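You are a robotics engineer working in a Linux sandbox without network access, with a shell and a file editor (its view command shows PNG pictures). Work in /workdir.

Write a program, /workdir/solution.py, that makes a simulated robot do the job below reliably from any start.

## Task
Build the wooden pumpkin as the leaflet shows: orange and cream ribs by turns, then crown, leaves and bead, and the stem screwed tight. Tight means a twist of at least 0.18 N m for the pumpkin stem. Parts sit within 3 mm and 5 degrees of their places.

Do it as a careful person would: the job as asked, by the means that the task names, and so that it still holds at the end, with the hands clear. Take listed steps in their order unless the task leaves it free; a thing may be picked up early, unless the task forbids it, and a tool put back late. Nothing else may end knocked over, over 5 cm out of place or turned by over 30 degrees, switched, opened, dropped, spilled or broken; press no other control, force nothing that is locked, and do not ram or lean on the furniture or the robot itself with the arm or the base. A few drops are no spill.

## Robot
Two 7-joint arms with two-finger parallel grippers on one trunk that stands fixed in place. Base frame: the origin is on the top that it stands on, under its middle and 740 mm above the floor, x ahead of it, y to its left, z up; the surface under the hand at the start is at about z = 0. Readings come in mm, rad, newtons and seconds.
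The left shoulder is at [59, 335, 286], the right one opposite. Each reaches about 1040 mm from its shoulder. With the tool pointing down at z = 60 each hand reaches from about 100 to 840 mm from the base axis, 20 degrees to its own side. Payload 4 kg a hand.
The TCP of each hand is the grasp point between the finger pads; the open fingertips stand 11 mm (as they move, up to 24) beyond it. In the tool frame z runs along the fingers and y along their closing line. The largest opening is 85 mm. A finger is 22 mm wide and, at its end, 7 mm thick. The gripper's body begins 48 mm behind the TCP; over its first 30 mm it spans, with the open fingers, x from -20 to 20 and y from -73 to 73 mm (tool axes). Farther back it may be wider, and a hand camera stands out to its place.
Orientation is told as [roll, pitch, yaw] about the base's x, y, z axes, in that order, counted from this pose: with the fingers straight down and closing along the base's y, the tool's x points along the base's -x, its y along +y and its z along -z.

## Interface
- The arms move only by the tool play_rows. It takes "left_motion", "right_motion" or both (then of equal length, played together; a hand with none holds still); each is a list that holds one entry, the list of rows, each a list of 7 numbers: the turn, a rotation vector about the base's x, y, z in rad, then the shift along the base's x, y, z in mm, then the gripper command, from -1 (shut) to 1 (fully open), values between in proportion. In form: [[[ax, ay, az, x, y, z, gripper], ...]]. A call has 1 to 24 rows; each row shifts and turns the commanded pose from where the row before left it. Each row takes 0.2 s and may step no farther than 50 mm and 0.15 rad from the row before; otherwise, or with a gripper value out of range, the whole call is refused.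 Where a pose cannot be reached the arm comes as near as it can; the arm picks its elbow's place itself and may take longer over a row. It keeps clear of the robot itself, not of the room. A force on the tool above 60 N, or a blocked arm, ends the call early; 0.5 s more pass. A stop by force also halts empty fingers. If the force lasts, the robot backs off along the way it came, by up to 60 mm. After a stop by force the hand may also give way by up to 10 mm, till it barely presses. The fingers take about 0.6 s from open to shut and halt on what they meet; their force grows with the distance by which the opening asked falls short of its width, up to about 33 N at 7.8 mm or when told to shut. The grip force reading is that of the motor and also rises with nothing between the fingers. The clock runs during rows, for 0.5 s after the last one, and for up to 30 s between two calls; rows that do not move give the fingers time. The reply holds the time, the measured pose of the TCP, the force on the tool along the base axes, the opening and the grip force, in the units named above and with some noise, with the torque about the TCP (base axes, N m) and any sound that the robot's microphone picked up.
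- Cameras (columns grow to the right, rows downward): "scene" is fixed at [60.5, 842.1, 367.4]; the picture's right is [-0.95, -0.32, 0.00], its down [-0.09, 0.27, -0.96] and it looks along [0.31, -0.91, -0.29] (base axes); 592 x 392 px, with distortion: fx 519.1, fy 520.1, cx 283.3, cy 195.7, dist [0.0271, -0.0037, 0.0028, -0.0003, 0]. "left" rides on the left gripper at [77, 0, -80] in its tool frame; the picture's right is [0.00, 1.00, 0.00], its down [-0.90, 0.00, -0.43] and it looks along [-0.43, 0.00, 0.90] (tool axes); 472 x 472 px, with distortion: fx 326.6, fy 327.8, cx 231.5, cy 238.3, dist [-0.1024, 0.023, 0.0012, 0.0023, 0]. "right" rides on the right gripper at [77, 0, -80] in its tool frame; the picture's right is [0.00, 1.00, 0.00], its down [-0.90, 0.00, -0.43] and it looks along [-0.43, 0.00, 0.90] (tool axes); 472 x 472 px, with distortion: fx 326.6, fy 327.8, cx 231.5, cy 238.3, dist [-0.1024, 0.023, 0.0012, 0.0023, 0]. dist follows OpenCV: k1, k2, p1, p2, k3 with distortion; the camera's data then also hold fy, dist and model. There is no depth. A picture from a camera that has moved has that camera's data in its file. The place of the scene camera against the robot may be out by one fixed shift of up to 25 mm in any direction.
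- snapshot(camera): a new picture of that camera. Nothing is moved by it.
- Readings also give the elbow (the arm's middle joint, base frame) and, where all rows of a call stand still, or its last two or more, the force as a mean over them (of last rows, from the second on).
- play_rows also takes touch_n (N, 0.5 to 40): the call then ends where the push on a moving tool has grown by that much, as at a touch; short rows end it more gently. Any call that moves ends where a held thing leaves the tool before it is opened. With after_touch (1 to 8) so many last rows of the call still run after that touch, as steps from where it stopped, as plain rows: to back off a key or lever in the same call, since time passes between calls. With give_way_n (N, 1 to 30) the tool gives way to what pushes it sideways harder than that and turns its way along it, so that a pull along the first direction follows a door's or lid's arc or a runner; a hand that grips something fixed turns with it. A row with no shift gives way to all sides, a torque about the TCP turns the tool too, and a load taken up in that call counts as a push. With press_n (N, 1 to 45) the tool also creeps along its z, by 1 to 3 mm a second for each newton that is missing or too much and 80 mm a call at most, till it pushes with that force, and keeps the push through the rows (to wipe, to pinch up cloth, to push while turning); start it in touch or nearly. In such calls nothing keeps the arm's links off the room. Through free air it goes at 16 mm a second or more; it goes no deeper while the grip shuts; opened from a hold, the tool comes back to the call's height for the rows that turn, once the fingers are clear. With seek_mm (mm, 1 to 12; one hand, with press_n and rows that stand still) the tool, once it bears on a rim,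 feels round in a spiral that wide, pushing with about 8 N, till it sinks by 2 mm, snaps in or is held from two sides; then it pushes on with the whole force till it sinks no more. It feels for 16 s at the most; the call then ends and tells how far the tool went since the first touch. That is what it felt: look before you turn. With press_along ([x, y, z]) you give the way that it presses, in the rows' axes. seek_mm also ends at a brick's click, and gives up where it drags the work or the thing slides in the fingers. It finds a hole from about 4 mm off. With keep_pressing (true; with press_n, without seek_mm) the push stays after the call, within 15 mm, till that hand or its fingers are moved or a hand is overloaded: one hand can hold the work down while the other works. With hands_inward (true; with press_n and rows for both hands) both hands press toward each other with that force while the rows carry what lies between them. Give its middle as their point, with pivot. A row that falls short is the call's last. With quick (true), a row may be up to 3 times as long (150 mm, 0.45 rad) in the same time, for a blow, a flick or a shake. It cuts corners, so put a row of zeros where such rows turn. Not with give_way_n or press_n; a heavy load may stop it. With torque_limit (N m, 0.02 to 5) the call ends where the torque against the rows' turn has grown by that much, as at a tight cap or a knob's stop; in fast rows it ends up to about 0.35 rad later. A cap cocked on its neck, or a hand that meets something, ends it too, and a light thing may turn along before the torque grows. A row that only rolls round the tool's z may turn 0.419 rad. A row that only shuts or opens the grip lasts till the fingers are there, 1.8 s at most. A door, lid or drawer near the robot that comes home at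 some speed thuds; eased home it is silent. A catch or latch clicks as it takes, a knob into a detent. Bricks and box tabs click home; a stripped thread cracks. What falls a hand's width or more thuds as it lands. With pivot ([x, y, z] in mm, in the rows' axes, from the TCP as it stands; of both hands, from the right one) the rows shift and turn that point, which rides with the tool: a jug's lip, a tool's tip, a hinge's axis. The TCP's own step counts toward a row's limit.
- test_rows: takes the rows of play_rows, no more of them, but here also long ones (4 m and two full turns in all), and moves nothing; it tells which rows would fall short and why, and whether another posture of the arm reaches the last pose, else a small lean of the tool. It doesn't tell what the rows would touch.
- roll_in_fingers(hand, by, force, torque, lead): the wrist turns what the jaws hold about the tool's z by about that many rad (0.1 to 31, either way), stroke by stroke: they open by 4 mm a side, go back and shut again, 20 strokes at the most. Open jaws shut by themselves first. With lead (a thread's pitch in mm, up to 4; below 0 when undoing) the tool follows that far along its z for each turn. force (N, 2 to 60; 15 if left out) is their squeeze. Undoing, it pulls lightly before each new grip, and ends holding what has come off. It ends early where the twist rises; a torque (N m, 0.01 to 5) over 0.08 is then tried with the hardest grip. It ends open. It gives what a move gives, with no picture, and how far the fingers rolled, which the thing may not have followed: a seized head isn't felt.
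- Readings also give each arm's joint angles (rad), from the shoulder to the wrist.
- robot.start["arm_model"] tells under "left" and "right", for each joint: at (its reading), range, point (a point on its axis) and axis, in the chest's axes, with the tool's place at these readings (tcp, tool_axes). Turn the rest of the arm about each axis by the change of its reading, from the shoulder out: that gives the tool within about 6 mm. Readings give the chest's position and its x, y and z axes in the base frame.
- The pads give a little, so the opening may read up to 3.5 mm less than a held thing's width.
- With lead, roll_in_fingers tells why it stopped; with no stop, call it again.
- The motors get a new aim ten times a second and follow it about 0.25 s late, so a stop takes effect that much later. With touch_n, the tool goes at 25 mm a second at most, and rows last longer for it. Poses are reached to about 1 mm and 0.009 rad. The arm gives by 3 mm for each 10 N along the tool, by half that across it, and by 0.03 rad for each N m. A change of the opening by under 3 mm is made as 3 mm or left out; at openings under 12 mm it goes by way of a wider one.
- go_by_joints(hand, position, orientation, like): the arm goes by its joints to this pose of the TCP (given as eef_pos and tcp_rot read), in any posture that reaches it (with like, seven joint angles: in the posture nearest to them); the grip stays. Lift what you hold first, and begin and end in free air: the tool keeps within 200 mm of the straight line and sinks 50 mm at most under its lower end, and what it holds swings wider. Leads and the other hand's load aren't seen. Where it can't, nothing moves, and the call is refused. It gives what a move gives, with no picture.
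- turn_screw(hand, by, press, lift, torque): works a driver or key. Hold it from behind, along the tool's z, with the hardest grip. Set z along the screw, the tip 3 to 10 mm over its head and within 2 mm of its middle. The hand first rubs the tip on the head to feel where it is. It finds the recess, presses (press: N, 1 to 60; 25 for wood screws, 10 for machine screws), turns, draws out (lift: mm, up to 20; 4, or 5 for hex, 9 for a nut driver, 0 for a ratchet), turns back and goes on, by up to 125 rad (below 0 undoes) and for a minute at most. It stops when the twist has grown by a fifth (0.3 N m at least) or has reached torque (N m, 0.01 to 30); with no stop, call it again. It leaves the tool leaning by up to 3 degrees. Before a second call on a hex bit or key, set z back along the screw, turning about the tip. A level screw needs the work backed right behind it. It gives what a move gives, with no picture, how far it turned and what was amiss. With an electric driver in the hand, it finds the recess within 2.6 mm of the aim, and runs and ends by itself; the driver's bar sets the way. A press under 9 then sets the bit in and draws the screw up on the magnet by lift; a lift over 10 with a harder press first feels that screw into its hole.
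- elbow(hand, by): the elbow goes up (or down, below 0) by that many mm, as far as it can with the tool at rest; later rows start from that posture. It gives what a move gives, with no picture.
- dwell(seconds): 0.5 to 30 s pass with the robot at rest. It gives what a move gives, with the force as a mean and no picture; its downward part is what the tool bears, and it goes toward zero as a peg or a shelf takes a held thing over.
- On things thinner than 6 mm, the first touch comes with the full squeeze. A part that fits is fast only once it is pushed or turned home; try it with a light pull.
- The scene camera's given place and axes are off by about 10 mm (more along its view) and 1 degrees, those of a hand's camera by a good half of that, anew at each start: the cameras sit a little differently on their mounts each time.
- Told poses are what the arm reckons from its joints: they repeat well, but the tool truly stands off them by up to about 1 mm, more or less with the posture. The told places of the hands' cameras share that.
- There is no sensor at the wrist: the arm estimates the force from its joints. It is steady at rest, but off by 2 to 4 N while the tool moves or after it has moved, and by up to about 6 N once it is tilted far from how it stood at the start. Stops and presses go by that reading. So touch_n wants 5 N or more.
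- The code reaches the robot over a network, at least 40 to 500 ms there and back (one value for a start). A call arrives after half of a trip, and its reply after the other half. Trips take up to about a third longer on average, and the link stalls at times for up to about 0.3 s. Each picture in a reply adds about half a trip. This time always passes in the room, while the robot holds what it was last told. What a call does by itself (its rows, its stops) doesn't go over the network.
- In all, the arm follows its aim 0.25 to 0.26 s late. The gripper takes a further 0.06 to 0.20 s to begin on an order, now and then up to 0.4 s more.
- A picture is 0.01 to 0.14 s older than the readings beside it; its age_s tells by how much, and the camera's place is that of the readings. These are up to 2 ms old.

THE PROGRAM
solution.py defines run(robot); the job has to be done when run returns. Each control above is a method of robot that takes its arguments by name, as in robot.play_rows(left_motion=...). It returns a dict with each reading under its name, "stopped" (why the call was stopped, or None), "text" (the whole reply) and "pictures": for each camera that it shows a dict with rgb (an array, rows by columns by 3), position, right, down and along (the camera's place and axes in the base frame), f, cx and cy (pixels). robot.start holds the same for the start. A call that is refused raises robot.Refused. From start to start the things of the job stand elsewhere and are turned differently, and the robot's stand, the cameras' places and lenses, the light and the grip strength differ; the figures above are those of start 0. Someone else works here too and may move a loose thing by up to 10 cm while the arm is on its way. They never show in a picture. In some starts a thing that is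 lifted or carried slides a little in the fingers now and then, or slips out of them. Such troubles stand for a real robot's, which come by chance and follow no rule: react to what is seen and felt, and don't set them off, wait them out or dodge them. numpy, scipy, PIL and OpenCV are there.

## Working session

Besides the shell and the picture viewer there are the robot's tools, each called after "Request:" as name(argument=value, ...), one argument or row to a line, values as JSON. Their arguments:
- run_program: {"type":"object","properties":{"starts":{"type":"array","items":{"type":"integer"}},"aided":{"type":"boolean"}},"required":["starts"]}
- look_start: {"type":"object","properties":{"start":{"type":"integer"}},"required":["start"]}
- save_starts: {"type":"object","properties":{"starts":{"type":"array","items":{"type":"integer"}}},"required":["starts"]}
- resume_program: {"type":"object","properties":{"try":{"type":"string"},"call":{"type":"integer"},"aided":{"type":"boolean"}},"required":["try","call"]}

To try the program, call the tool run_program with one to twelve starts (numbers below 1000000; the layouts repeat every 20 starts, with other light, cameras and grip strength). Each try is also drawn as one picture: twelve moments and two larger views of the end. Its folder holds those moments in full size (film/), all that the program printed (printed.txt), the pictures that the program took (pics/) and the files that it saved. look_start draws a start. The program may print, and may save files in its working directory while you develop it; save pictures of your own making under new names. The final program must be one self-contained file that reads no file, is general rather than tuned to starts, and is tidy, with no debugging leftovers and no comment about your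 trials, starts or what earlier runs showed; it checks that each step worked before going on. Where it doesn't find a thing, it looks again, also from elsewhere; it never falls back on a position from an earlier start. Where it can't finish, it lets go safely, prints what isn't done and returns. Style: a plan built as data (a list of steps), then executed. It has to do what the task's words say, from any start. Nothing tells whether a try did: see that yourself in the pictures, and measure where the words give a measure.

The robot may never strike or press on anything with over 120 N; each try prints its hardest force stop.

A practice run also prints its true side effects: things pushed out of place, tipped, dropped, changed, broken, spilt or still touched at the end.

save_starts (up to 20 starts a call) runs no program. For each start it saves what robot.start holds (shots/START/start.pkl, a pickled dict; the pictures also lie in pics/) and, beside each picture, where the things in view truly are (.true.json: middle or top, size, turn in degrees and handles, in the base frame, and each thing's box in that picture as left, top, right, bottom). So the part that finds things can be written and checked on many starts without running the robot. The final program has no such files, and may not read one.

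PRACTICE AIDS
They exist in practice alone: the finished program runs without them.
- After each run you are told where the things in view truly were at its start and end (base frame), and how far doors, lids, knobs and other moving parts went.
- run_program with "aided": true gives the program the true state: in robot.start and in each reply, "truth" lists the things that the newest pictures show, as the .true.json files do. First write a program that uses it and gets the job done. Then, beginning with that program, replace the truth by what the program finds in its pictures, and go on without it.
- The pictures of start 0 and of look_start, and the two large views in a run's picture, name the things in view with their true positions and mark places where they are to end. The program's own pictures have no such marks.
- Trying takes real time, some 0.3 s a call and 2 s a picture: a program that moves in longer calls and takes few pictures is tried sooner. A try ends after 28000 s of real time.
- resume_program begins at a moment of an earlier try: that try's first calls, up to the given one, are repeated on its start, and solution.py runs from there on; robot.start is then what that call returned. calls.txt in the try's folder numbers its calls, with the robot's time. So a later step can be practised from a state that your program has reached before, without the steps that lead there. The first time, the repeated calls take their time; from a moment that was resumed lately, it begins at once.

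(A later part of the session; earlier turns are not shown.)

```bash
cd /workdir; wc -l src/*.py dev/spy.py; cat dev/build.sh; cat dev/spy.py; cat src/l_plan.py
```

```text
   235 src/a_geometry.py
    96 src/b_kit.py
   168 src/c_vision.py
   142 src/d_finding.py
    74 src/d_finding_loose.py
   218 src/e_arm.py
    79 src/f_grasps.py
   106 src/g_hand.py
   162 src/h_moving.py
   177 src/i_watching.py
   187 src/j_finding_again.py
   211 src/j_handling.py
   334 src/k_fitting.py
   116 src/l_plan.py
    66 dev/spy.py
  2371 total
cd /workdir; cat src/*.py "$@" > solution.py


# ---- dev only
import pickle, time
np.set_printoptions(precision=2, suppress=True, linewidth=200)
class Spy:
    def __init__(s, robot):
        s._r = robot; s.start = robot.start; s.Refused = robot.Refused; s.shots = []; s.calls = []; s.states = {}; s.where = {}; s.n = 0; s.truth = robot.start.get('truth'); s.last = robot.start
        s.shots += [dict(cam=c, pic=p, truth=s.truth, n=0, read={k: v for k, v in robot.start.items() if k != 'pictures'}) for c, p in robot.start.get('pictures', {}).items()]
    def __getattr__(s, name):
        def call(**k):
            r = getattr(s._r, name)(**k); s.n += 1
            if name == 'snapshot':
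                s.truth = r.get('truth') or []; s.watch()
                s.shots.append(dict(cam=k['camera'], pic=r['pictures'][k['camera']], truth=s.truth, n=s.n, read={k: v for k, v in s.last.items() if k not in ('pictures', 'arm_model')}))
            elif name != 'test_rows':
                s.last = r; s.calls.append((s.n, name, k, {a: b for a, b in r.items() if a not in ('pictures', 'text')}))
                if r.get('stopped') and 'as much as was asked' not in r['stopped']: log(f'   [{s.n}] {name} STOPPED:', r['stopped'][:300])
                if 'sound' in r['text'] or 'heard' in r['text']: log(f'   [{s.n}] SOUND', [l for l in r['text'].split('\n') if 'sound' in l or 'heard' in l])
            return r
        return call
    def watch(s):
        for t in s.truth:
            if 'rib' not in t['name']:
                old = s.where.get(t['name']); c = np.array([*t['centre'], t['yaw']]); s.where[t['name']] = (s.n, c)
                if old and max(old[1][2], c[2]) < (100 if 'base' in t['name'] else 30) and (norm(old[1][:2] - c[:2]) > 4 or 'base' in t['name'] and abs(old[1][3] - c[3]) > 2): log('   MOVED', t['name'], old, s.n, c)
    def save(s):
        pickle.dump(s.calls, open('calls.pkl', 'wb'))
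        pickle.dump(s.shots, open('shots.pkl', 'wb'))

def dev_state(shop):
    L = lambda a: None if a is None else np.asarray(a).tolist()
    return dict(things={n: (L(t.place), None if t.support is None else getattr(t.support, 'name', None) or t.support.side) for n, t in shop.things.items()},
                seats={n: t.seat and (L(t.seat.place), t.seat.support.name) for n, t in shop.things.items()}, bench=L(shop.room.bench), tints=[L(h.tint) for h in shop.hands],
                hands={h.side: (L(h.aim), h.opening, L(h.mounting), h.calibrated, L(h.rest), L(h.camera), h.load and h.load.name, h.grasp and [L(h.grasp.pose), *h.grasp[1:]]) for h in shop.hands},
                wall=L(shop.room.wall), working=shop.working.side, start={k: shop.robot.start[k] for k in ('arm_model', 'chest position')},
                extra={k: L(v) for k, v in vars(shop).items() if k in ('top',)})
def checkpoint(shop, name=''):
    shop.robot.states[shop.robot.n] = dev_state(shop); pickle.dump(shop.robot.states, open('states.pkl', 'wb'))
    log('checkpoint', shop.robot.n, name, 't', shop.robot.last.get('time'))
def log(*a):
    with open('log.txt', 'a') as f: print(*a, file=f)
def resumed_shop(robot, n, st):
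    robot.n = n; r = robot.start = dict(robot.start); r.update(st['start']); r.update(robot._r.dwell(seconds=0.5)); robot.n += 1; r.update(st['start'])
    r['pictures'] = {s: dict(rgb=np.zeros((4, 4, 3)), right=[1, 0, 0], down=[0, 1, 0], along=[0, 0, 1], position=[0, 0, 0], f=1, cx=0, cy=0) for s in ('left', 'right')}
    shop = Shop(robot); A = lambda a: None if a is None else np.array(a)
    by = {**shop.things, **{h.side: h for h in shop.hands}, None: None}
    for n, (p, s) in st['things'].items(): shop.things[n].put(A(p), by[s])
    for h in shop.hands:
        a, h.opening, m, h.calibrated, r, c, l, g = st['hands'][h.side]; h.grasp = g and Grasp(A(g[0]), *g[1:]); h.aim, h.mounting, h.rest, h.camera, h.load = A(a), A(m), A(r), A(c), by[l]
    for n, v in st['seats'].items(): shop.things[n].seat = v and Spot(A(v[0]), by[v[1]])
    for h, t in zip(shop.hands, st['tints']): h.tint = A(t)
    shop.room.bench = A(st['bench']); shop.room.wall = A(st['wall']); shop.working = by[st['working']]
    choose_rests(shop)
    return shop

TRUE_NAMES = {'crown': 'crown disc', 'bead': 'wooden bead', 'stem': 'pumpkin stem', 'base': 'pumpkin base'}
def true_offset(shop, hand, pose, thing=None):
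    thing = thing or hand.load
    if thing.shape is RACK: pose, thing = pose @ RACK_SEATS[2], shop.room.on(thing)[0] if shop.room.on(thing) else thing
    middle = carry(pose, thing.shape.middle)
    tr = min([t for t in shop.robot.truth or [] if t['name'] == TRUE_NAMES.get(thing.name, thing.name.rstrip(' 12345'))], key=lambda t: norm(t['centre'] - middle), default=None)
    if tr is None: return 'TRUE ?'
    R = np.eye(3) if hand is None else hand.pose[:3, :3].T
    return f"TRUE {R @ (tr['centre'] - middle)} tilt {tr['tilt']} (mine {np.degrees(np.arccos(min(1, pose[2, 2]))):.1f}) yaw {tr['yaw']} (mine {np.degrees(yaw_of(pose)):.1f})"



# ------------------------------------------------------------------ the plan

def withdraw(shop, hand):
    """Draws a hand back from close quarters: a load straight up, empty fingers back the way they point."""
    if room_along(shop, hand, [hand.pose], hand.width, shop.around(hand), carried_points(hand)) < 10:
        hand.move(shift(z=60) @ hand.aim if hand.load else hand.aim @ shift(z=-60), step=6)


def persist(shop, action, tries=12):
    """Does something until it has worked, setting things right after each mishap."""
    lost = []
    while True:
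        try:
            while lost:
                find_again(shop, lost[-1])
                lost.pop()
            return action()
        except Failed as mishap:
            log("MISHAP", repr(mishap), "call", shop.robot.n)
            checkpoint(shop, "mishap")
            tries -= 3 if isinstance(mishap, NoWay) else 1
            if tries <= 0:
                raise
            if isinstance(mishap, Lost) and mishap.thing not in lost:
                lost.append(mishap.thing)
            if isinstance(mishap, NoWay):
                for hand in shop.hands:
                    hand.rest, hand.spare_rest = hand.spare_rest, hand.rest
            withdraw(shop, shop.working)


def survey(shop):
    """Finds everything on the bench, and how the hands' cameras sit."""
    for hand in shop.hands:
        hand.glide(shift(z=50) @ hand.aim, step=30)
        hand.swing_to(flat(375, hand.outward * 240, hand.outward * radians(30), 430) @ DOWN)
    views = []
    for lookout in LOOKOUTS:
        for hand in shop.hands:
            views += look_round(hand, lookout)
            hand.tint = bench_tint([view for view in views if view.hand is hand])
        if size_up(shop, views, ["leaflet", "base", "orange rack", "cream rack"]):
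            break
    else:
        raise NoWay("the leaflet, the base and the racks are not all to be seen")
    for hand in reversed(shop.hands):
        persist(shop, partial(calibrate, shop, hand))
    size_up(shop, views, ["leaflet"])
    for name in ("orange rack", "cream rack", "crown", "large leaf", "small leaf", "bead", "stem"):
        persist(shop, partial(search, shop, shop.things[name], views))


def free_slots(shop, rib):
    """The slots in which this rib keeps the colours by turns."""
    taken = {round(yaw_of(part.place) / SLOT_ANGLE) % 10: part.colours for part in shop.room.on(shop.base)}
    return [turn(z=slot * SLOT_ANGLE) for slot in range(10) if slot not in taken
            and all((colours == rib.colours) == ((slot - other) % 2 == 0) for other, colours in taken.items())]


def on_rod(height, reference="orange rib 1", angles=range(0, 360, 15)):
    """The places on the rod at this height, pointing at these angles from a part that is already fitted."""
    return lambda shop, part: [flat(0, 0, yaw_of(shop.things[reference].seat.place) + radians(angle), height) for angle in angles]


Step = namedtuple("Step", "action part details")
PLAN = [
    *(Step(bring, f"{colour} rib {number}", [free_slots]) for colour in ("orange", "cream") for number in range(1, 6)),
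    Step(bring, "crown", [on_rod(134)]),
    Step(bring, "large leaf", [on_rod(146, "orange rib 1", range(206, 566, 72))]),
    Step(straighten, "large leaf", []),
    Step(bring, "small leaf", [on_rod(154, "large leaf", [131])]),
    Step(straighten, "small leaf", []),
    Step(bring, "bead", [on_rod(162)]),
    Step(bring, "stem", [on_rod(180)]),
    Step(tighten, "stem", []),
]


def carry_out(shop, steps):
    """Takes these steps; one that is already done, and still holds, takes no time."""
    for action, part, details in steps:
        action(shop, shop.things[part], *details)


def stand_clear(shop):
    """Puts down whatever a hand still holds and takes both hands away from the work."""
    for hand in shop.hands:
        with suppress(Failed, shop.robot.Refused):
            withdraw(shop, hand)
            if hand.load:
                put_aside(shop, hand.load)
        with suppress(Failed, shop.robot.Refused):
            rest(shop, hand)


def run(robot):
    robot = Spy(robot)
    try:
        shop, done = Shop(robot) if "STATE" not in globals() else resumed_shop(robot, STATE_N, STATE), 0
        try:
            if "STATE" not in globals():
                survey(shop)
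                checkpoint(shop, "surveyed")
            while done < len(PLAN) and not globals().get("SURVEY_ONLY"):
                persist(shop, partial(carry_out, shop, PLAN[:done + 1]))
                done += 1
        except (Failed, robot.Refused) as reason:
            print(f"Stopped: {reason}. Not done:", ", ".join(f"{step.action.__name__} {step.part}" for step in PLAN[done:]))
            log("STOPPED", reason)
            robot.save()
        if shop.room.wall is not None:
            stand_clear(shop)
    finally:
        robot.save()
```

```bash
cd /workdir; cat src/a_geometry.py src/b_kit.py src/c_vision.py
```

```text
"""Builds the wooden pumpkin: ribs by turns, then crown, leaves, bead and the stem screwed tight.

All lengths are in mm, all poses are 4 x 4 matrices in the robot's base frame.
"""
import itertools
from collections import namedtuple
from contextlib import suppress
from copy import copy
from functools import lru_cache, partial

import cv2
import numpy as np
from numpy import radians
from numpy.linalg import inv, norm
from scipy.interpolate import CubicSpline
from scipy.ndimage import gaussian_filter, gaussian_filter1d, map_coordinates
from scipy.optimize import least_squares
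from scipy.sparse.csgraph import dijkstra
from scipy.spatial.transform import Rotation


class Failed(Exception):
    """Something that was tried did not work."""


class NoWay(Failed):
    """There is no way to do something."""


class Lost(Failed):
    """A thing is not where it was thought to be."""

    def __init__(self, thing):
        super().__init__(f"the {thing.name} is not where it was")
        self.thing = thing


# ------------------------------------------------------------------ geometry

def shift(x=0.0, y=0.0, z=0.0):
    pose = np.eye(4)
    pose[:3, 3] = x, y, z
    return pose


def turn(x=0.0, y=0.0, z=0.0):
    """The pose that a rotation vector stands for."""
    pose = np.eye(4)
    pose[:3, :3] = cv2.Rodrigues(np.array([x, y, z], float))[0]
    return pose


def nudge(change):
    """A shift and a rotation vector, six numbers, as a pose."""
    return shift(*change[:3]) @ turn(*change[3:])


def flat(x, y, yaw, z=0.0):
    return shift(x, y, z) @ turn(z=yaw)


def yaw_of(pose):
    return np.arctan2(pose[1, 0], pose[0, 0])


def level(pose):
    """The pose as it would be upright on the bench."""
    return flat(*pose[:2, 3], yaw_of(pose))


def turn_between(start, end):
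    """The rotation vector, in base axes, that leads from one pose to the other."""
    return Rotation.from_matrix(end[:3, :3] @ start[:3, :3].T).as_rotvec()


def apart(first, second):
    """How far two poses differ, a turn counting as the way of a point 100 mm out."""
    return norm((first - second)[:3, 3]) + 100 * norm(first[:3, :3] - second[:3, :3]) / np.sqrt(2)


def carry(pose, points):
    """The points as they lie after a pose, or after each of a stack of poses."""
    points = np.asarray(points, float)
    if pose.ndim == 2:
        return points @ pose[:3, :3].T + pose[:3, 3]
    return points @ pose[:, :3, :3].transpose(0, 2, 1) + pose[:, None, :3, 3]


def unit(vectors):
    return vectors / np.maximum(norm(vectors, axis=-1, keepdims=True), 1e-9)


def wrap(angle):
    return (angle + np.pi) % (2 * np.pi) - np.pi


def circle(radius, corners=48):
    angles = np.arange(corners) * 2 * np.pi / corners
    return radius * np.column_stack([np.cos(angles), np.sin(angles)])


def oblong(x0, x1, y0, y1):
    return np.array([[x0, y0], [x1, y0], [x1, y1], [x0, y1]], float)


def anticlockwise(outline):
    outline = np.asarray(outline, float)
    return outline if cv2.contourArea(outline.astype(np.float32), True) > 0 else outline[::-1]


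# Points on edges, each with its direction, the normals of the two faces that meet there,
# and whether it lies on the rim of a (dark) hole.
Edges = namedtuple("Edges", "point along face other_face rim")


def edge_points(starts, ends, face, other_face, rim=False, spacing=2.5):
    counts = np.maximum(1, np.round(norm(ends - starts, axis=1) / spacing)).astype(int)
    edge = np.repeat(np.arange(len(starts)), counts)
    part = np.concatenate([(np.arange(n) + 0.5) / n for n in counts])[:, None]
    return Edges(starts[edge] + part * (ends - starts)[edge], unit(ends - starts)[edge],
                 face[edge], other_face[edge], np.full(len(edge), rim))


def join_edges(several):
    return Edges(*(np.concatenate(column) for column in zip(*several)))


class Solid:
    """An outline drawn out along z. The levels are heights or pairs of height and scale.

    A plate is known by its top edge alone, as the lower one melts into its shadow.
    """

    def __init__(self, outline, levels, holes=(), frame=np.eye(4), plate=False):
        self.outline, self.plate = anticlockwise(outline), plate
        self.heights, self.scales = np.array([(z, 1.0) if np.isscalar(z) else z for z in levels], float).T
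        self.holes = [anticlockwise(hole) for hole in holes]
        self.frame, self.inverse = frame, inv(frame)
        self.low = np.append(self.outline.min(0), self.heights[0])
        self.high = np.append(self.outline.max(0), self.heights[-1])
        self.cell = max(0.25, (self.high - self.low)[:2].max() / 300)
        self.corner = self.low[:2] - 20 * self.cell
        inside = np.zeros(((self.high - self.low)[1::-1] / self.cell).astype(int) + 41, np.uint8)
        cv2.fillPoly(inside, [np.round((self.outline - self.corner) / self.cell).astype(np.int32)], 1)
        self.field = self.cell * (cv2.distanceTransform(1 - inside, cv2.DIST_L2, 5)
                                  - cv2.distanceTransform(inside, cv2.DIST_L2, 5) + inside)

    def moved(self, pose):
        solid = copy(self)
        solid.frame, solid.inverse = pose @ self.frame, inv(pose @ self.frame)
        return solid

    def distance(self, local):
        """Signed distance of points given in the solid's own frame."""
        z = local[..., 2]
        scale = np.interp(z, self.heights, self.scales)
        cells = (local[..., :2] / scale[..., None] - self.corner) / self.cell
        held = np.clip(cells, 0, np.array(self.field.shape[::-1]) - 1)
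        index = np.round(held).astype(int)
        across = scale * (self.field[index[..., 1], index[..., 0]] + self.cell * norm(cells - held, axis=-1))
        beyond = np.maximum(self.heights[0] - z, z - self.heights[-1])
        return np.where((across > 0) & (beyond > 0), np.hypot(across, beyond), np.maximum(across, beyond))

    def blocks(self, points, eye, margin):
        """Which of the points the solid hides from the eye (both in the solid's own frame)."""
        way = eye - points
        way = np.where(np.abs(way) < 1e-6, 1e-6, way)
        room = max(margin, 0.0)
        first, last = (self.low - room - points) / way, (self.high + room - points) / way
        enter = np.maximum(np.minimum(first, last).max(1), 0)
        leave = np.minimum(np.maximum(first, last).min(1), 1)
        hidden = leave > enter
        steps = enter[hidden, None] + (leave - enter)[hidden, None] * np.linspace(0.02, 0.98, 24)
        rays = points[hidden, None] + steps[..., None] * way[hidden, None]
        hidden[hidden] = self.distance(rays).min(1) < margin
        return hidden

    def rings(self):
        return np.array([np.column_stack([self.outline * scale, np.full(len(self.outline), z)])
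                         for z, scale in zip(self.heights, self.scales)])

    @property
    def corners(self):
        return carry(self.frame, self.rings().reshape(-1, 3))

    def edges(self):
        rings = self.rings()
        ahead = np.roll(rings, -1, axis=1)
        sides = unit(np.cross((ahead - rings)[:-1], rings[1:] - rings[:-1]))
        up = np.broadcast_to([0.0, 0.0, 1.0], rings[0].shape)
        faces = [(-up, -up), (0.01 * sides[0] - up, up)] if self.plate else zip([-up, *sides], [*sides, up])
        found = [edge_points(ring, following, *pair) for ring, following, pair in zip(rings, ahead, faces)]
        found += [edge_points(rings[k], rings[k + 1], sides[k], np.roll(sides[k], 1, axis=0), spacing=1.5)
                  for k in range(len(sides))]
        for hole in self.holes:
            ring = np.column_stack([hole, np.full(len(hole), self.heights[-1])])
            ahead = np.roll(ring, -1, axis=0)
            up = np.broadcast_to([0.0, 0.0, 1.0], ring.shape)
            found.append(edge_points(ring, ahead, up, unit(np.cross(up, ahead - ring)), True, 2.0))
        point, along, face, other_face, rim = join_edges(found)
        axes = self.frame[:3, :3].T
        return Edges(carry(self.frame, point), along @ axes, face @ axes, other_face @ axes, rim)


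def block(x0, x1, y0, y1, z0, z1, **more):
    return Solid(oblong(x0, x1, y0, y1), [z0, z1], **more)


class Shape:
    """A rigid thing made of solids, with a thinned-out set of points on it for clearance checks."""

    def __init__(self, *solids, spacing=8.0):
        self.solids = solids
        self.edges = join_edges([solid.edges() for solid in solids])
        outer = self.edges.point[~self.edges.rim]
        self.points = outer[np.unique(np.round(outer / spacing), axis=0, return_index=True)[1]]
        self.low, self.high = outer.min(0), outer.max(0)
        self.middle = (self.low + self.high) / 2

    def distance(self, pose, points, within=60.0):
        """Distance of the points from the thing at this pose, exact up to the given size."""
        local = carry(inv(pose), points)
        result = norm(np.maximum(0, np.maximum(self.low - local, local - self.high)), axis=-1)
        near = result < within
        if near.any():
            result[near] = np.min([solid.distance(carry(solid.inverse, local[near])) for solid in self.solids], 0)
        return result

    def hides(self, pose, points, eye, margin):
        hidden = np.zeros(len(points), bool)
        for solid in self.solids:
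            into = solid.inverse @ inv(pose)
            hidden |= solid.blocks(carry(into, points), carry(into, eye), margin)
        return hidden


# ------------------------------------------------------------------ the shapes of the kit and of the hand

def curve(knots, count):
    knots = np.array(knots, float)
    run = np.append(0, np.cumsum(norm(np.diff(knots, axis=0), axis=1)))
    return CubicSpline(run, knots)(np.linspace(0, run[-1], count))


def slots(inner, outer, width):
    return [oblong(inner, outer, -width / 2, width / 2) @ turn(z=k * SLOT_ANGLE)[:2, :2].T for k in range(10)]


def leaf(blade):
    """A leaf: a round eye with the hole at the origin, and the blade along x."""
    blade = curve(blade, 22)
    angles = np.linspace(1, -1, 30) * (np.pi - np.arctan2(blade[0, 1], blade[0, 0]))
    eye = norm(blade[0]) * np.column_stack([-np.cos(angles), np.sin(angles)])
    outline = np.vstack([blade[:0:-1], eye, blade[1:-1] * [1, -1]])
    return Shape(Solid(outline, [0, 8], [circle(HOLE, 16)], plate=True), spacing=5)


SLOT_ANGLE = np.pi / 5
HOLE = 4.3
ROD_TOP = 184.0
UPRIGHT = turn(x=np.pi / 2)
FLIPS = (np.eye(4), turn(z=np.pi))
BASE = Shape(Solid(circle(70, 120), [0, 8]), Solid(circle(68, 120), [8, 24], slots(42.7, 57.3, 6.6)),
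             Solid(circle(11, 24), [24, 108]),
             Solid(circle(36, 60), [108, 120], slots(18.7, 31.3, 6.6)),
             Solid(circle(4, 16), [120, ROD_TOP]))

# A rib's frame is that of the base when the rib sits in the slots on the x axis.
RIB_OUTLINE = np.vstack([
    [(40, 24), (43.1, 24), (43.1, 16.7), (44.4, 15.3), (55.8, 15.3), (57.1, 16.7), (57.1, 24)],
    curve([(59.2, 24), (72.8, 32.9), (85.2, 46.5), (93.8, 63.4), (98.1, 85.6), (95.1, 107.8), (84.5, 128.2),
           (69.4, 140.8), (53.3, 143.3), (43.5, 140.8), (36.7, 134)], 50),
    [(16.4, 134), (16.4, 120.2), (19.2, 120.2), (19.2, 114.7), (20.5, 113.4), (29.8, 113.4), (31.1, 114.7), (31.1, 120.2)],
    curve([(47.6, 120.3), (57.6, 121), (67.6, 114.5), (75, 103.1), (78.4, 85.4), (75.1, 65.9), (66.3, 51.3),
           (53.6, 41.7), (40, 39.3)], 40)])
RIB = Shape(Solid(RIB_OUTLINE, [-3, 3], frame=UPRIGHT), spacing=6)
RIB_TABS = np.array([[25.1, 0, 113.4], [50.1, 0, 15.3]])
TAB_LENGTH = 8.7

RACK_SEATS = [shift(0, 42 * k, -9.7) for k in range(-2, 3)]
RACK = Shape(block(3.3, 74.5, -105.3, 105.3, 0, 14), block(3.3, 15, -105.3, 105.3, 14, 97),
             block(3.3, 34.5, -105.3, 105.3, 97, 110), block(29, 51, -127, 127, 0, 4))

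CROWN = Shape(Solid(circle(33.1, 72), [0, 12], [circle(HOLE, 16)], plate=True), spacing=5)
LARGE_LEAF = leaf([(7.7, 10.5), (14.2, 15.6), (20.8, 18.7), (28.4, 20), (37.9, 18.9), (47.4, 15), (56.8, 9.2), (66.6, 0)])
SMALL_LEAF = leaf([(8.4, 10.1), (14.2, 13.4), (22.7, 15.1), (32.2, 13.1), (41.7, 8), (50.5, 0)])
BEAD = Shape(Solid(circle(14, 36), [(0, 0.9), (3.5, 0.975), (7, 1), (10.5, 0.975), (14, 0.9)], [circle(HOLE, 16)]), spacing=5)
STEM = Shape(Solid(circle(16.1, 6), [(0, 1), (24.5, 0.753), (42.2, 0.78), (45.1, 0.65)]), spacing=5)
ROUND, LEAVES = (BASE, CROWN, BEAD), (LARGE_LEAF, SMALL_LEAF)
FLATS = np.pi / 3  # from one face of the stem to the next
STROKE = 2 * FLATS
STEM_SEAT, PITCH = 176.0, 1.0

# The leaflet on its stand: the origin is the middle of its front edge, and x points to its back.
LEAFLET = Shape(Solid([(0, 0), (195, 0), (195, 6), (150, 6), (155, 268), (145, 268)], [-212, 212], frame=UPRIGHT))

TRUNK = Shape(Solid(circle(49, 16), [0, 55]), block(-32, 32, -32, 32, 55, 88), block(-112, 72, -26, 26, 85, 106),
              Solid(circle(18, 12), [0, 700], frame=shift(2, 0, 100) @ turn(y=-0.235)),
              block(-190, 30, -120, 120, 780, 1050))


def fingertip(width):
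    """How far the fingertips stand beyond the TCP at this opening."""
    return np.sqrt(57.15 ** 2 - (width / 2 - 5.7) ** 2) - 32.8


def pad_shape(width):
    tip, gap = fingertip(width), width / 2
    outline = [(-11, tip - 38), (11, tip - 38), (11, tip - 3), (8, tip), (-8, tip), (-11, tip - 3)]
    return Shape(*(Solid(outline, [gap, gap + 7.2], frame=side @ UPRIGHT) for side in FLIPS))


def knuckle_shape(width):
    tip, gap = fingertip(width), width / 2
    outline = [(gap + 1, tip - 42), (gap + 28, tip - 42), (gap + 34, tip - 52), (64 + 0.14 * width, -66 - 0.35 * width),
               (30, -90), (max(1, 0.3 * gap), -60)]
    return Shape(block(-20, 20, -43, 43, -105, -48),
                 *(Solid(outline, [-19, 19], frame=side @ turn(z=np.pi / 2) @ UPRIGHT) for side in FLIPS))


@lru_cache(maxsize=None)
def finger_shape(width):
    tip, gap = fingertip(width), width / 2
    return Shape(*pad_shape(width).solids, *knuckle_shape(width).solids,
                 *(block(-8, 8, gap + 7, gap + 14, tip - 42, tip - 6, frame=side) for side in FLIPS))


@lru_cache(maxsize=None)
def hand_shape(width):
    return Shape(*finger_shape(width).solids, Solid(circle(39, 12), [-200, -105]), block(-57, -30, -19, 19, -125, -86),
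                 block(35, 84, -45, 45, -170, -138), block(62, 102, -15, 15, -119, -85), spacing=7)

# ------------------------------------------------------------------ pictures and edge fitting

class View:
    """One picture of a hand's camera. Its pose is the told one, corrected by how the camera sits on its mount."""

    def __init__(self, picture, hand):
        self.rgb, self.hand = picture["rgb"], hand
        self.told = np.eye(4)
        axes = np.column_stack([picture[name] for name in ("right", "down", "along")])
        self.told[:3, :3] = Rotation.from_matrix(axes).as_matrix()
        self.told[:3, 3] = picture["position"]
        self.focal = np.array([picture["f"], picture.get("fy", picture["f"])])
        self.centre = np.array([picture["cx"], picture["cy"]])
        self.dist = picture.get("dist", np.zeros(5))
        self.size = np.array(self.rgb.shape[1::-1])
        self.fingers = finger_shape(round(hand.width)), hand.pose

    def blurred(self, blur=0.7):
        return cv2.GaussianBlur(np.float32(self.rgb), (0, 0), blur)

    @property
    def pose(self):
        return self.told @ self.hand.mounting

    def pixels(self, points, pose=None):
        """Where points of the base frame show; those out of sight land far outside the picture."""
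        pose = self.pose if pose is None else pose
        local = (points - pose[:3, 3]) @ pose[:3, :3]
        depth = np.maximum(local[..., 2], 1e-3)
        x, y = np.clip(local[..., 0] / depth, -1.3, 1.3), np.clip(local[..., 1] / depth, -1.3, 1.3)
        k1, k2, p1, p2, k3 = self.dist
        r2 = x * x + y * y
        gain = 1 + r2 * (k1 + r2 * (k2 + r2 * k3))
        bent = np.stack([x * gain + 2 * p1 * x * y + p2 * (r2 + 2 * x * x),
                         y * gain + 2 * p2 * x * y + p1 * (r2 + 2 * y * y)], -1)
        return np.where(local[..., 2:] > 1, self.centre + self.focal * bent, -1000.0)

    def shows(self, pixels, border=0.0):
        return ((pixels >= border) & (pixels <= self.size - 1 - border)).all(-1)

    def sample(self, image, pixels):
        """The image's values at an array (rows, columns, 2) of pixel places."""
        return cv2.remap(image, pixels.astype(np.float32), None, cv2.INTER_LINEAR, borderMode=cv2.BORDER_REPLICATE)


def visible_edges(view, shape, pose, others):
    """The shape's outline and hole rims in this view: points (own frame), outward pixel normals, rim flags."""
    edges, eye = shape.edges, view.pose[:3, 3]
    sight = unit(carry(inv(pose), eye) - edges.point)
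    facing, other_facing = (sight * edges.face).sum(1), (sight * edges.other_face).sum(1)
    keep = np.where(edges.rim, facing > 0.3, (facing > 0) != (other_facing > 0))
    point, along, face, other_face, rim = (column[keep] for column in edges)
    placed = carry(pose, point)
    pixels = view.pixels(placed)
    keep = view.shows(pixels, 8) & ~shape.hides(pose, placed, eye, -0.6)
    lifted = placed + 3.0 * unit(eye - placed)
    for other, other_pose in [*others, view.fingers]:
        keep[keep] = ~other.hides(other_pose, lifted[keep], eye, 1.5)
    tangent = view.pixels(carry(pose, point + 0.5 * along)) - pixels
    keep &= norm(tangent, axis=1) > 0.25 * 0.5 * view.focal[0] / norm(eye - placed, axis=1)
    normal = unit(tangent[:, ::-1] * [1, -1])
    outward = np.where(rim[:, None], other_face, unit(face + other_face))
    normal *= np.sign(((view.pixels(carry(pose, point + 0.5 * outward)) - pixels) * normal).sum(1))[:, None]
    return point[keep], normal[keep], rim[keep]


def edge_strength(step, rim):
    """How well a colour step (outside less inside) stands for an edge: holes must be the darker side."""
    light = step.mean(-1)
    return np.where(rim, np.maximum(-light, 0), np.sqrt(0.35 * light ** 2 + ((step - light[..., None]) ** 2).sum(-1)))


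def pivoted(pose, middle, yaw):
    """The pose turned about the upright line through one of its points."""
    centre = carry(pose, middle)
    return shift(*centre) @ turn(z=yaw) @ shift(*-centre) @ pose


def nearby_poses(pose, middle, reach, swing, steps):
    """Poses on the bench within reach of this one and turned by up to swing; the middle one is the pose itself."""
    parts = np.linspace(-1, 1, 2 * steps + 1)
    turns = np.array([pivoted(pose, middle, yaw) for yaw in np.unique(swing * parts)])
    return (np.array([shift(reach * x, reach * y) for x in parts for y in parts])[:, None] @ turns).reshape(-1, 4, 4)


def steps_across(view, image, poses, points, outward):
    """For each pose and each point on the outline, the image's value just outside less that just inside."""
    pixels = view.pixels(carry(poses, points))
    return view.sample(image, pixels + outward) - view.sample(image, pixels - outward)


def best_pose(view, shape, poses, others, blur=1.5):
    """Of poses that lie close together, the one whose outline meets the most edges in the picture."""
    point, normal, rim = visible_edges(view, shape, poses[len(poses) // 2], others)
    if len(point) < 12:
        return poses[len(poses) // 2]
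    some, image = slice(None, None, max(1, len(point) // 300)), view.blurred(blur)
    strengths = (edge_strength(steps_across(view, image, batch, point[some], blur * normal[some]), rim[some])
                 for batch in np.array_split(poses, 1 + len(poses) // 200))
    return poses[np.concatenate([(strength / (strength + 10)).sum(1) for strength in strengths]).argmax()]


Matches = namedtuple("Matches", "point pixel normal weight reach tried")


def match_edges(view, shape, pose, others, within):
    """For each visible edge point, the picture's nearest strong edge within so many mm (or two pixels) across it."""
    point, normal, rim = visible_edges(view, shape, pose, others)
    if not len(point):
        return Matches(point, normal, normal, np.zeros(0), np.zeros(0), 0)
    placed = carry(pose, point)
    pixels = view.pixels(placed)
    reach = np.clip(within * view.focal[0] / norm(placed - view.pose[:3, 3], axis=1), 2, 14)[:, None]
    offsets = np.arange(-reach.max() - 1.5, reach.max() + 1.51, 0.25)
    lines = pixels[:, None] + offsets[:, None] * normal[:, None]
    aside, image = normal[:, None, ::-1] * [0.8, -0.8], view.blurred()
    profile = sum(view.sample(image, lines + k * aside) for k in (-1, 0, 1)) / 3
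    strength = edge_strength(4 * gaussian_filter1d(profile, 2.0, axis=1, order=1, mode="nearest"), rim[:, None])
    peaks = (strength >= np.roll(strength, 1, 1)) & (strength > np.roll(strength, -1, 1)) & (np.abs(offsets) <= reach)
    best = (peaks * strength * np.exp(-0.7 * (offsets / reach) ** 2)).argmax(1).clip(1, len(offsets) - 2)
    rows = np.arange(len(point))
    before, top, after = (strength[rows, best + k] for k in (-1, 0, 1))
    offset = offsets[best] + 0.125 * (before - after) / np.minimum(before - 2 * top + after, -1e-6)
    found = peaks[rows, best] & (top > 2.0)
    weight = top / (top + 5.0)
    return Matches(point[found], (pixels + offset[:, None] * normal)[found], normal[found],
                   weight[found], reach[found, 0], len(point))


def misfit(view, pose, matches, camera=None):
    """Pixel distances between the matched edges and the model at this pose."""
    return ((view.pixels(carry(pose, matches.point), camera) - matches.pixel) * matches.normal).sum(1)


Fit = namedtuple("Fit", "pose share count")


def fit_pose(views, shape, pose, spread, others=(), axes=None, stages=(3.0, 2.0, 1.0, 0.0)):
    """Moves a shape till its edges meet those in the pictures.

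    spread gives the expected error along and about the axes (the base's, through the shape's middle,
    unless a frame is given); zero keeps that freedom fixed. The result tells which share of the
    visible edge was found, and at how many points.
    """
    spread = np.asarray(spread, float)
    free = spread > 0
    axes = shift(*carry(pose, shape.middle)) if axes is None else axes
    start = inv(axes) @ pose

    def posed(amounts):
        change = np.zeros(6)
        change[free] = amounts * spread[free]
        return axes @ nudge(change) @ start

    def errors(amounts):
        moved = posed(amounts)
        return np.concatenate([4.0 * found.weight / found.reach * misfit(view, moved, found) for view, found in matched]
                              + [np.repeat(amounts, 9) / 3])

    amounts = np.zeros(free.sum())
    for within in stages:
        matched = [(view, match_edges(view, shape, posed(amounts), others, within)) for view in views]
        if free.any():
            amounts = least_squares(errors, amounts, loss="cauchy", max_nfev=25).x
    pose = posed(amounts)
    close = sum(int((np.abs(misfit(view, pose, found)) < 1.2).sum()) for view, found in matched)
    return Fit(pose, close / max(1, sum(found.tried for _, found in matched)), close)
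```

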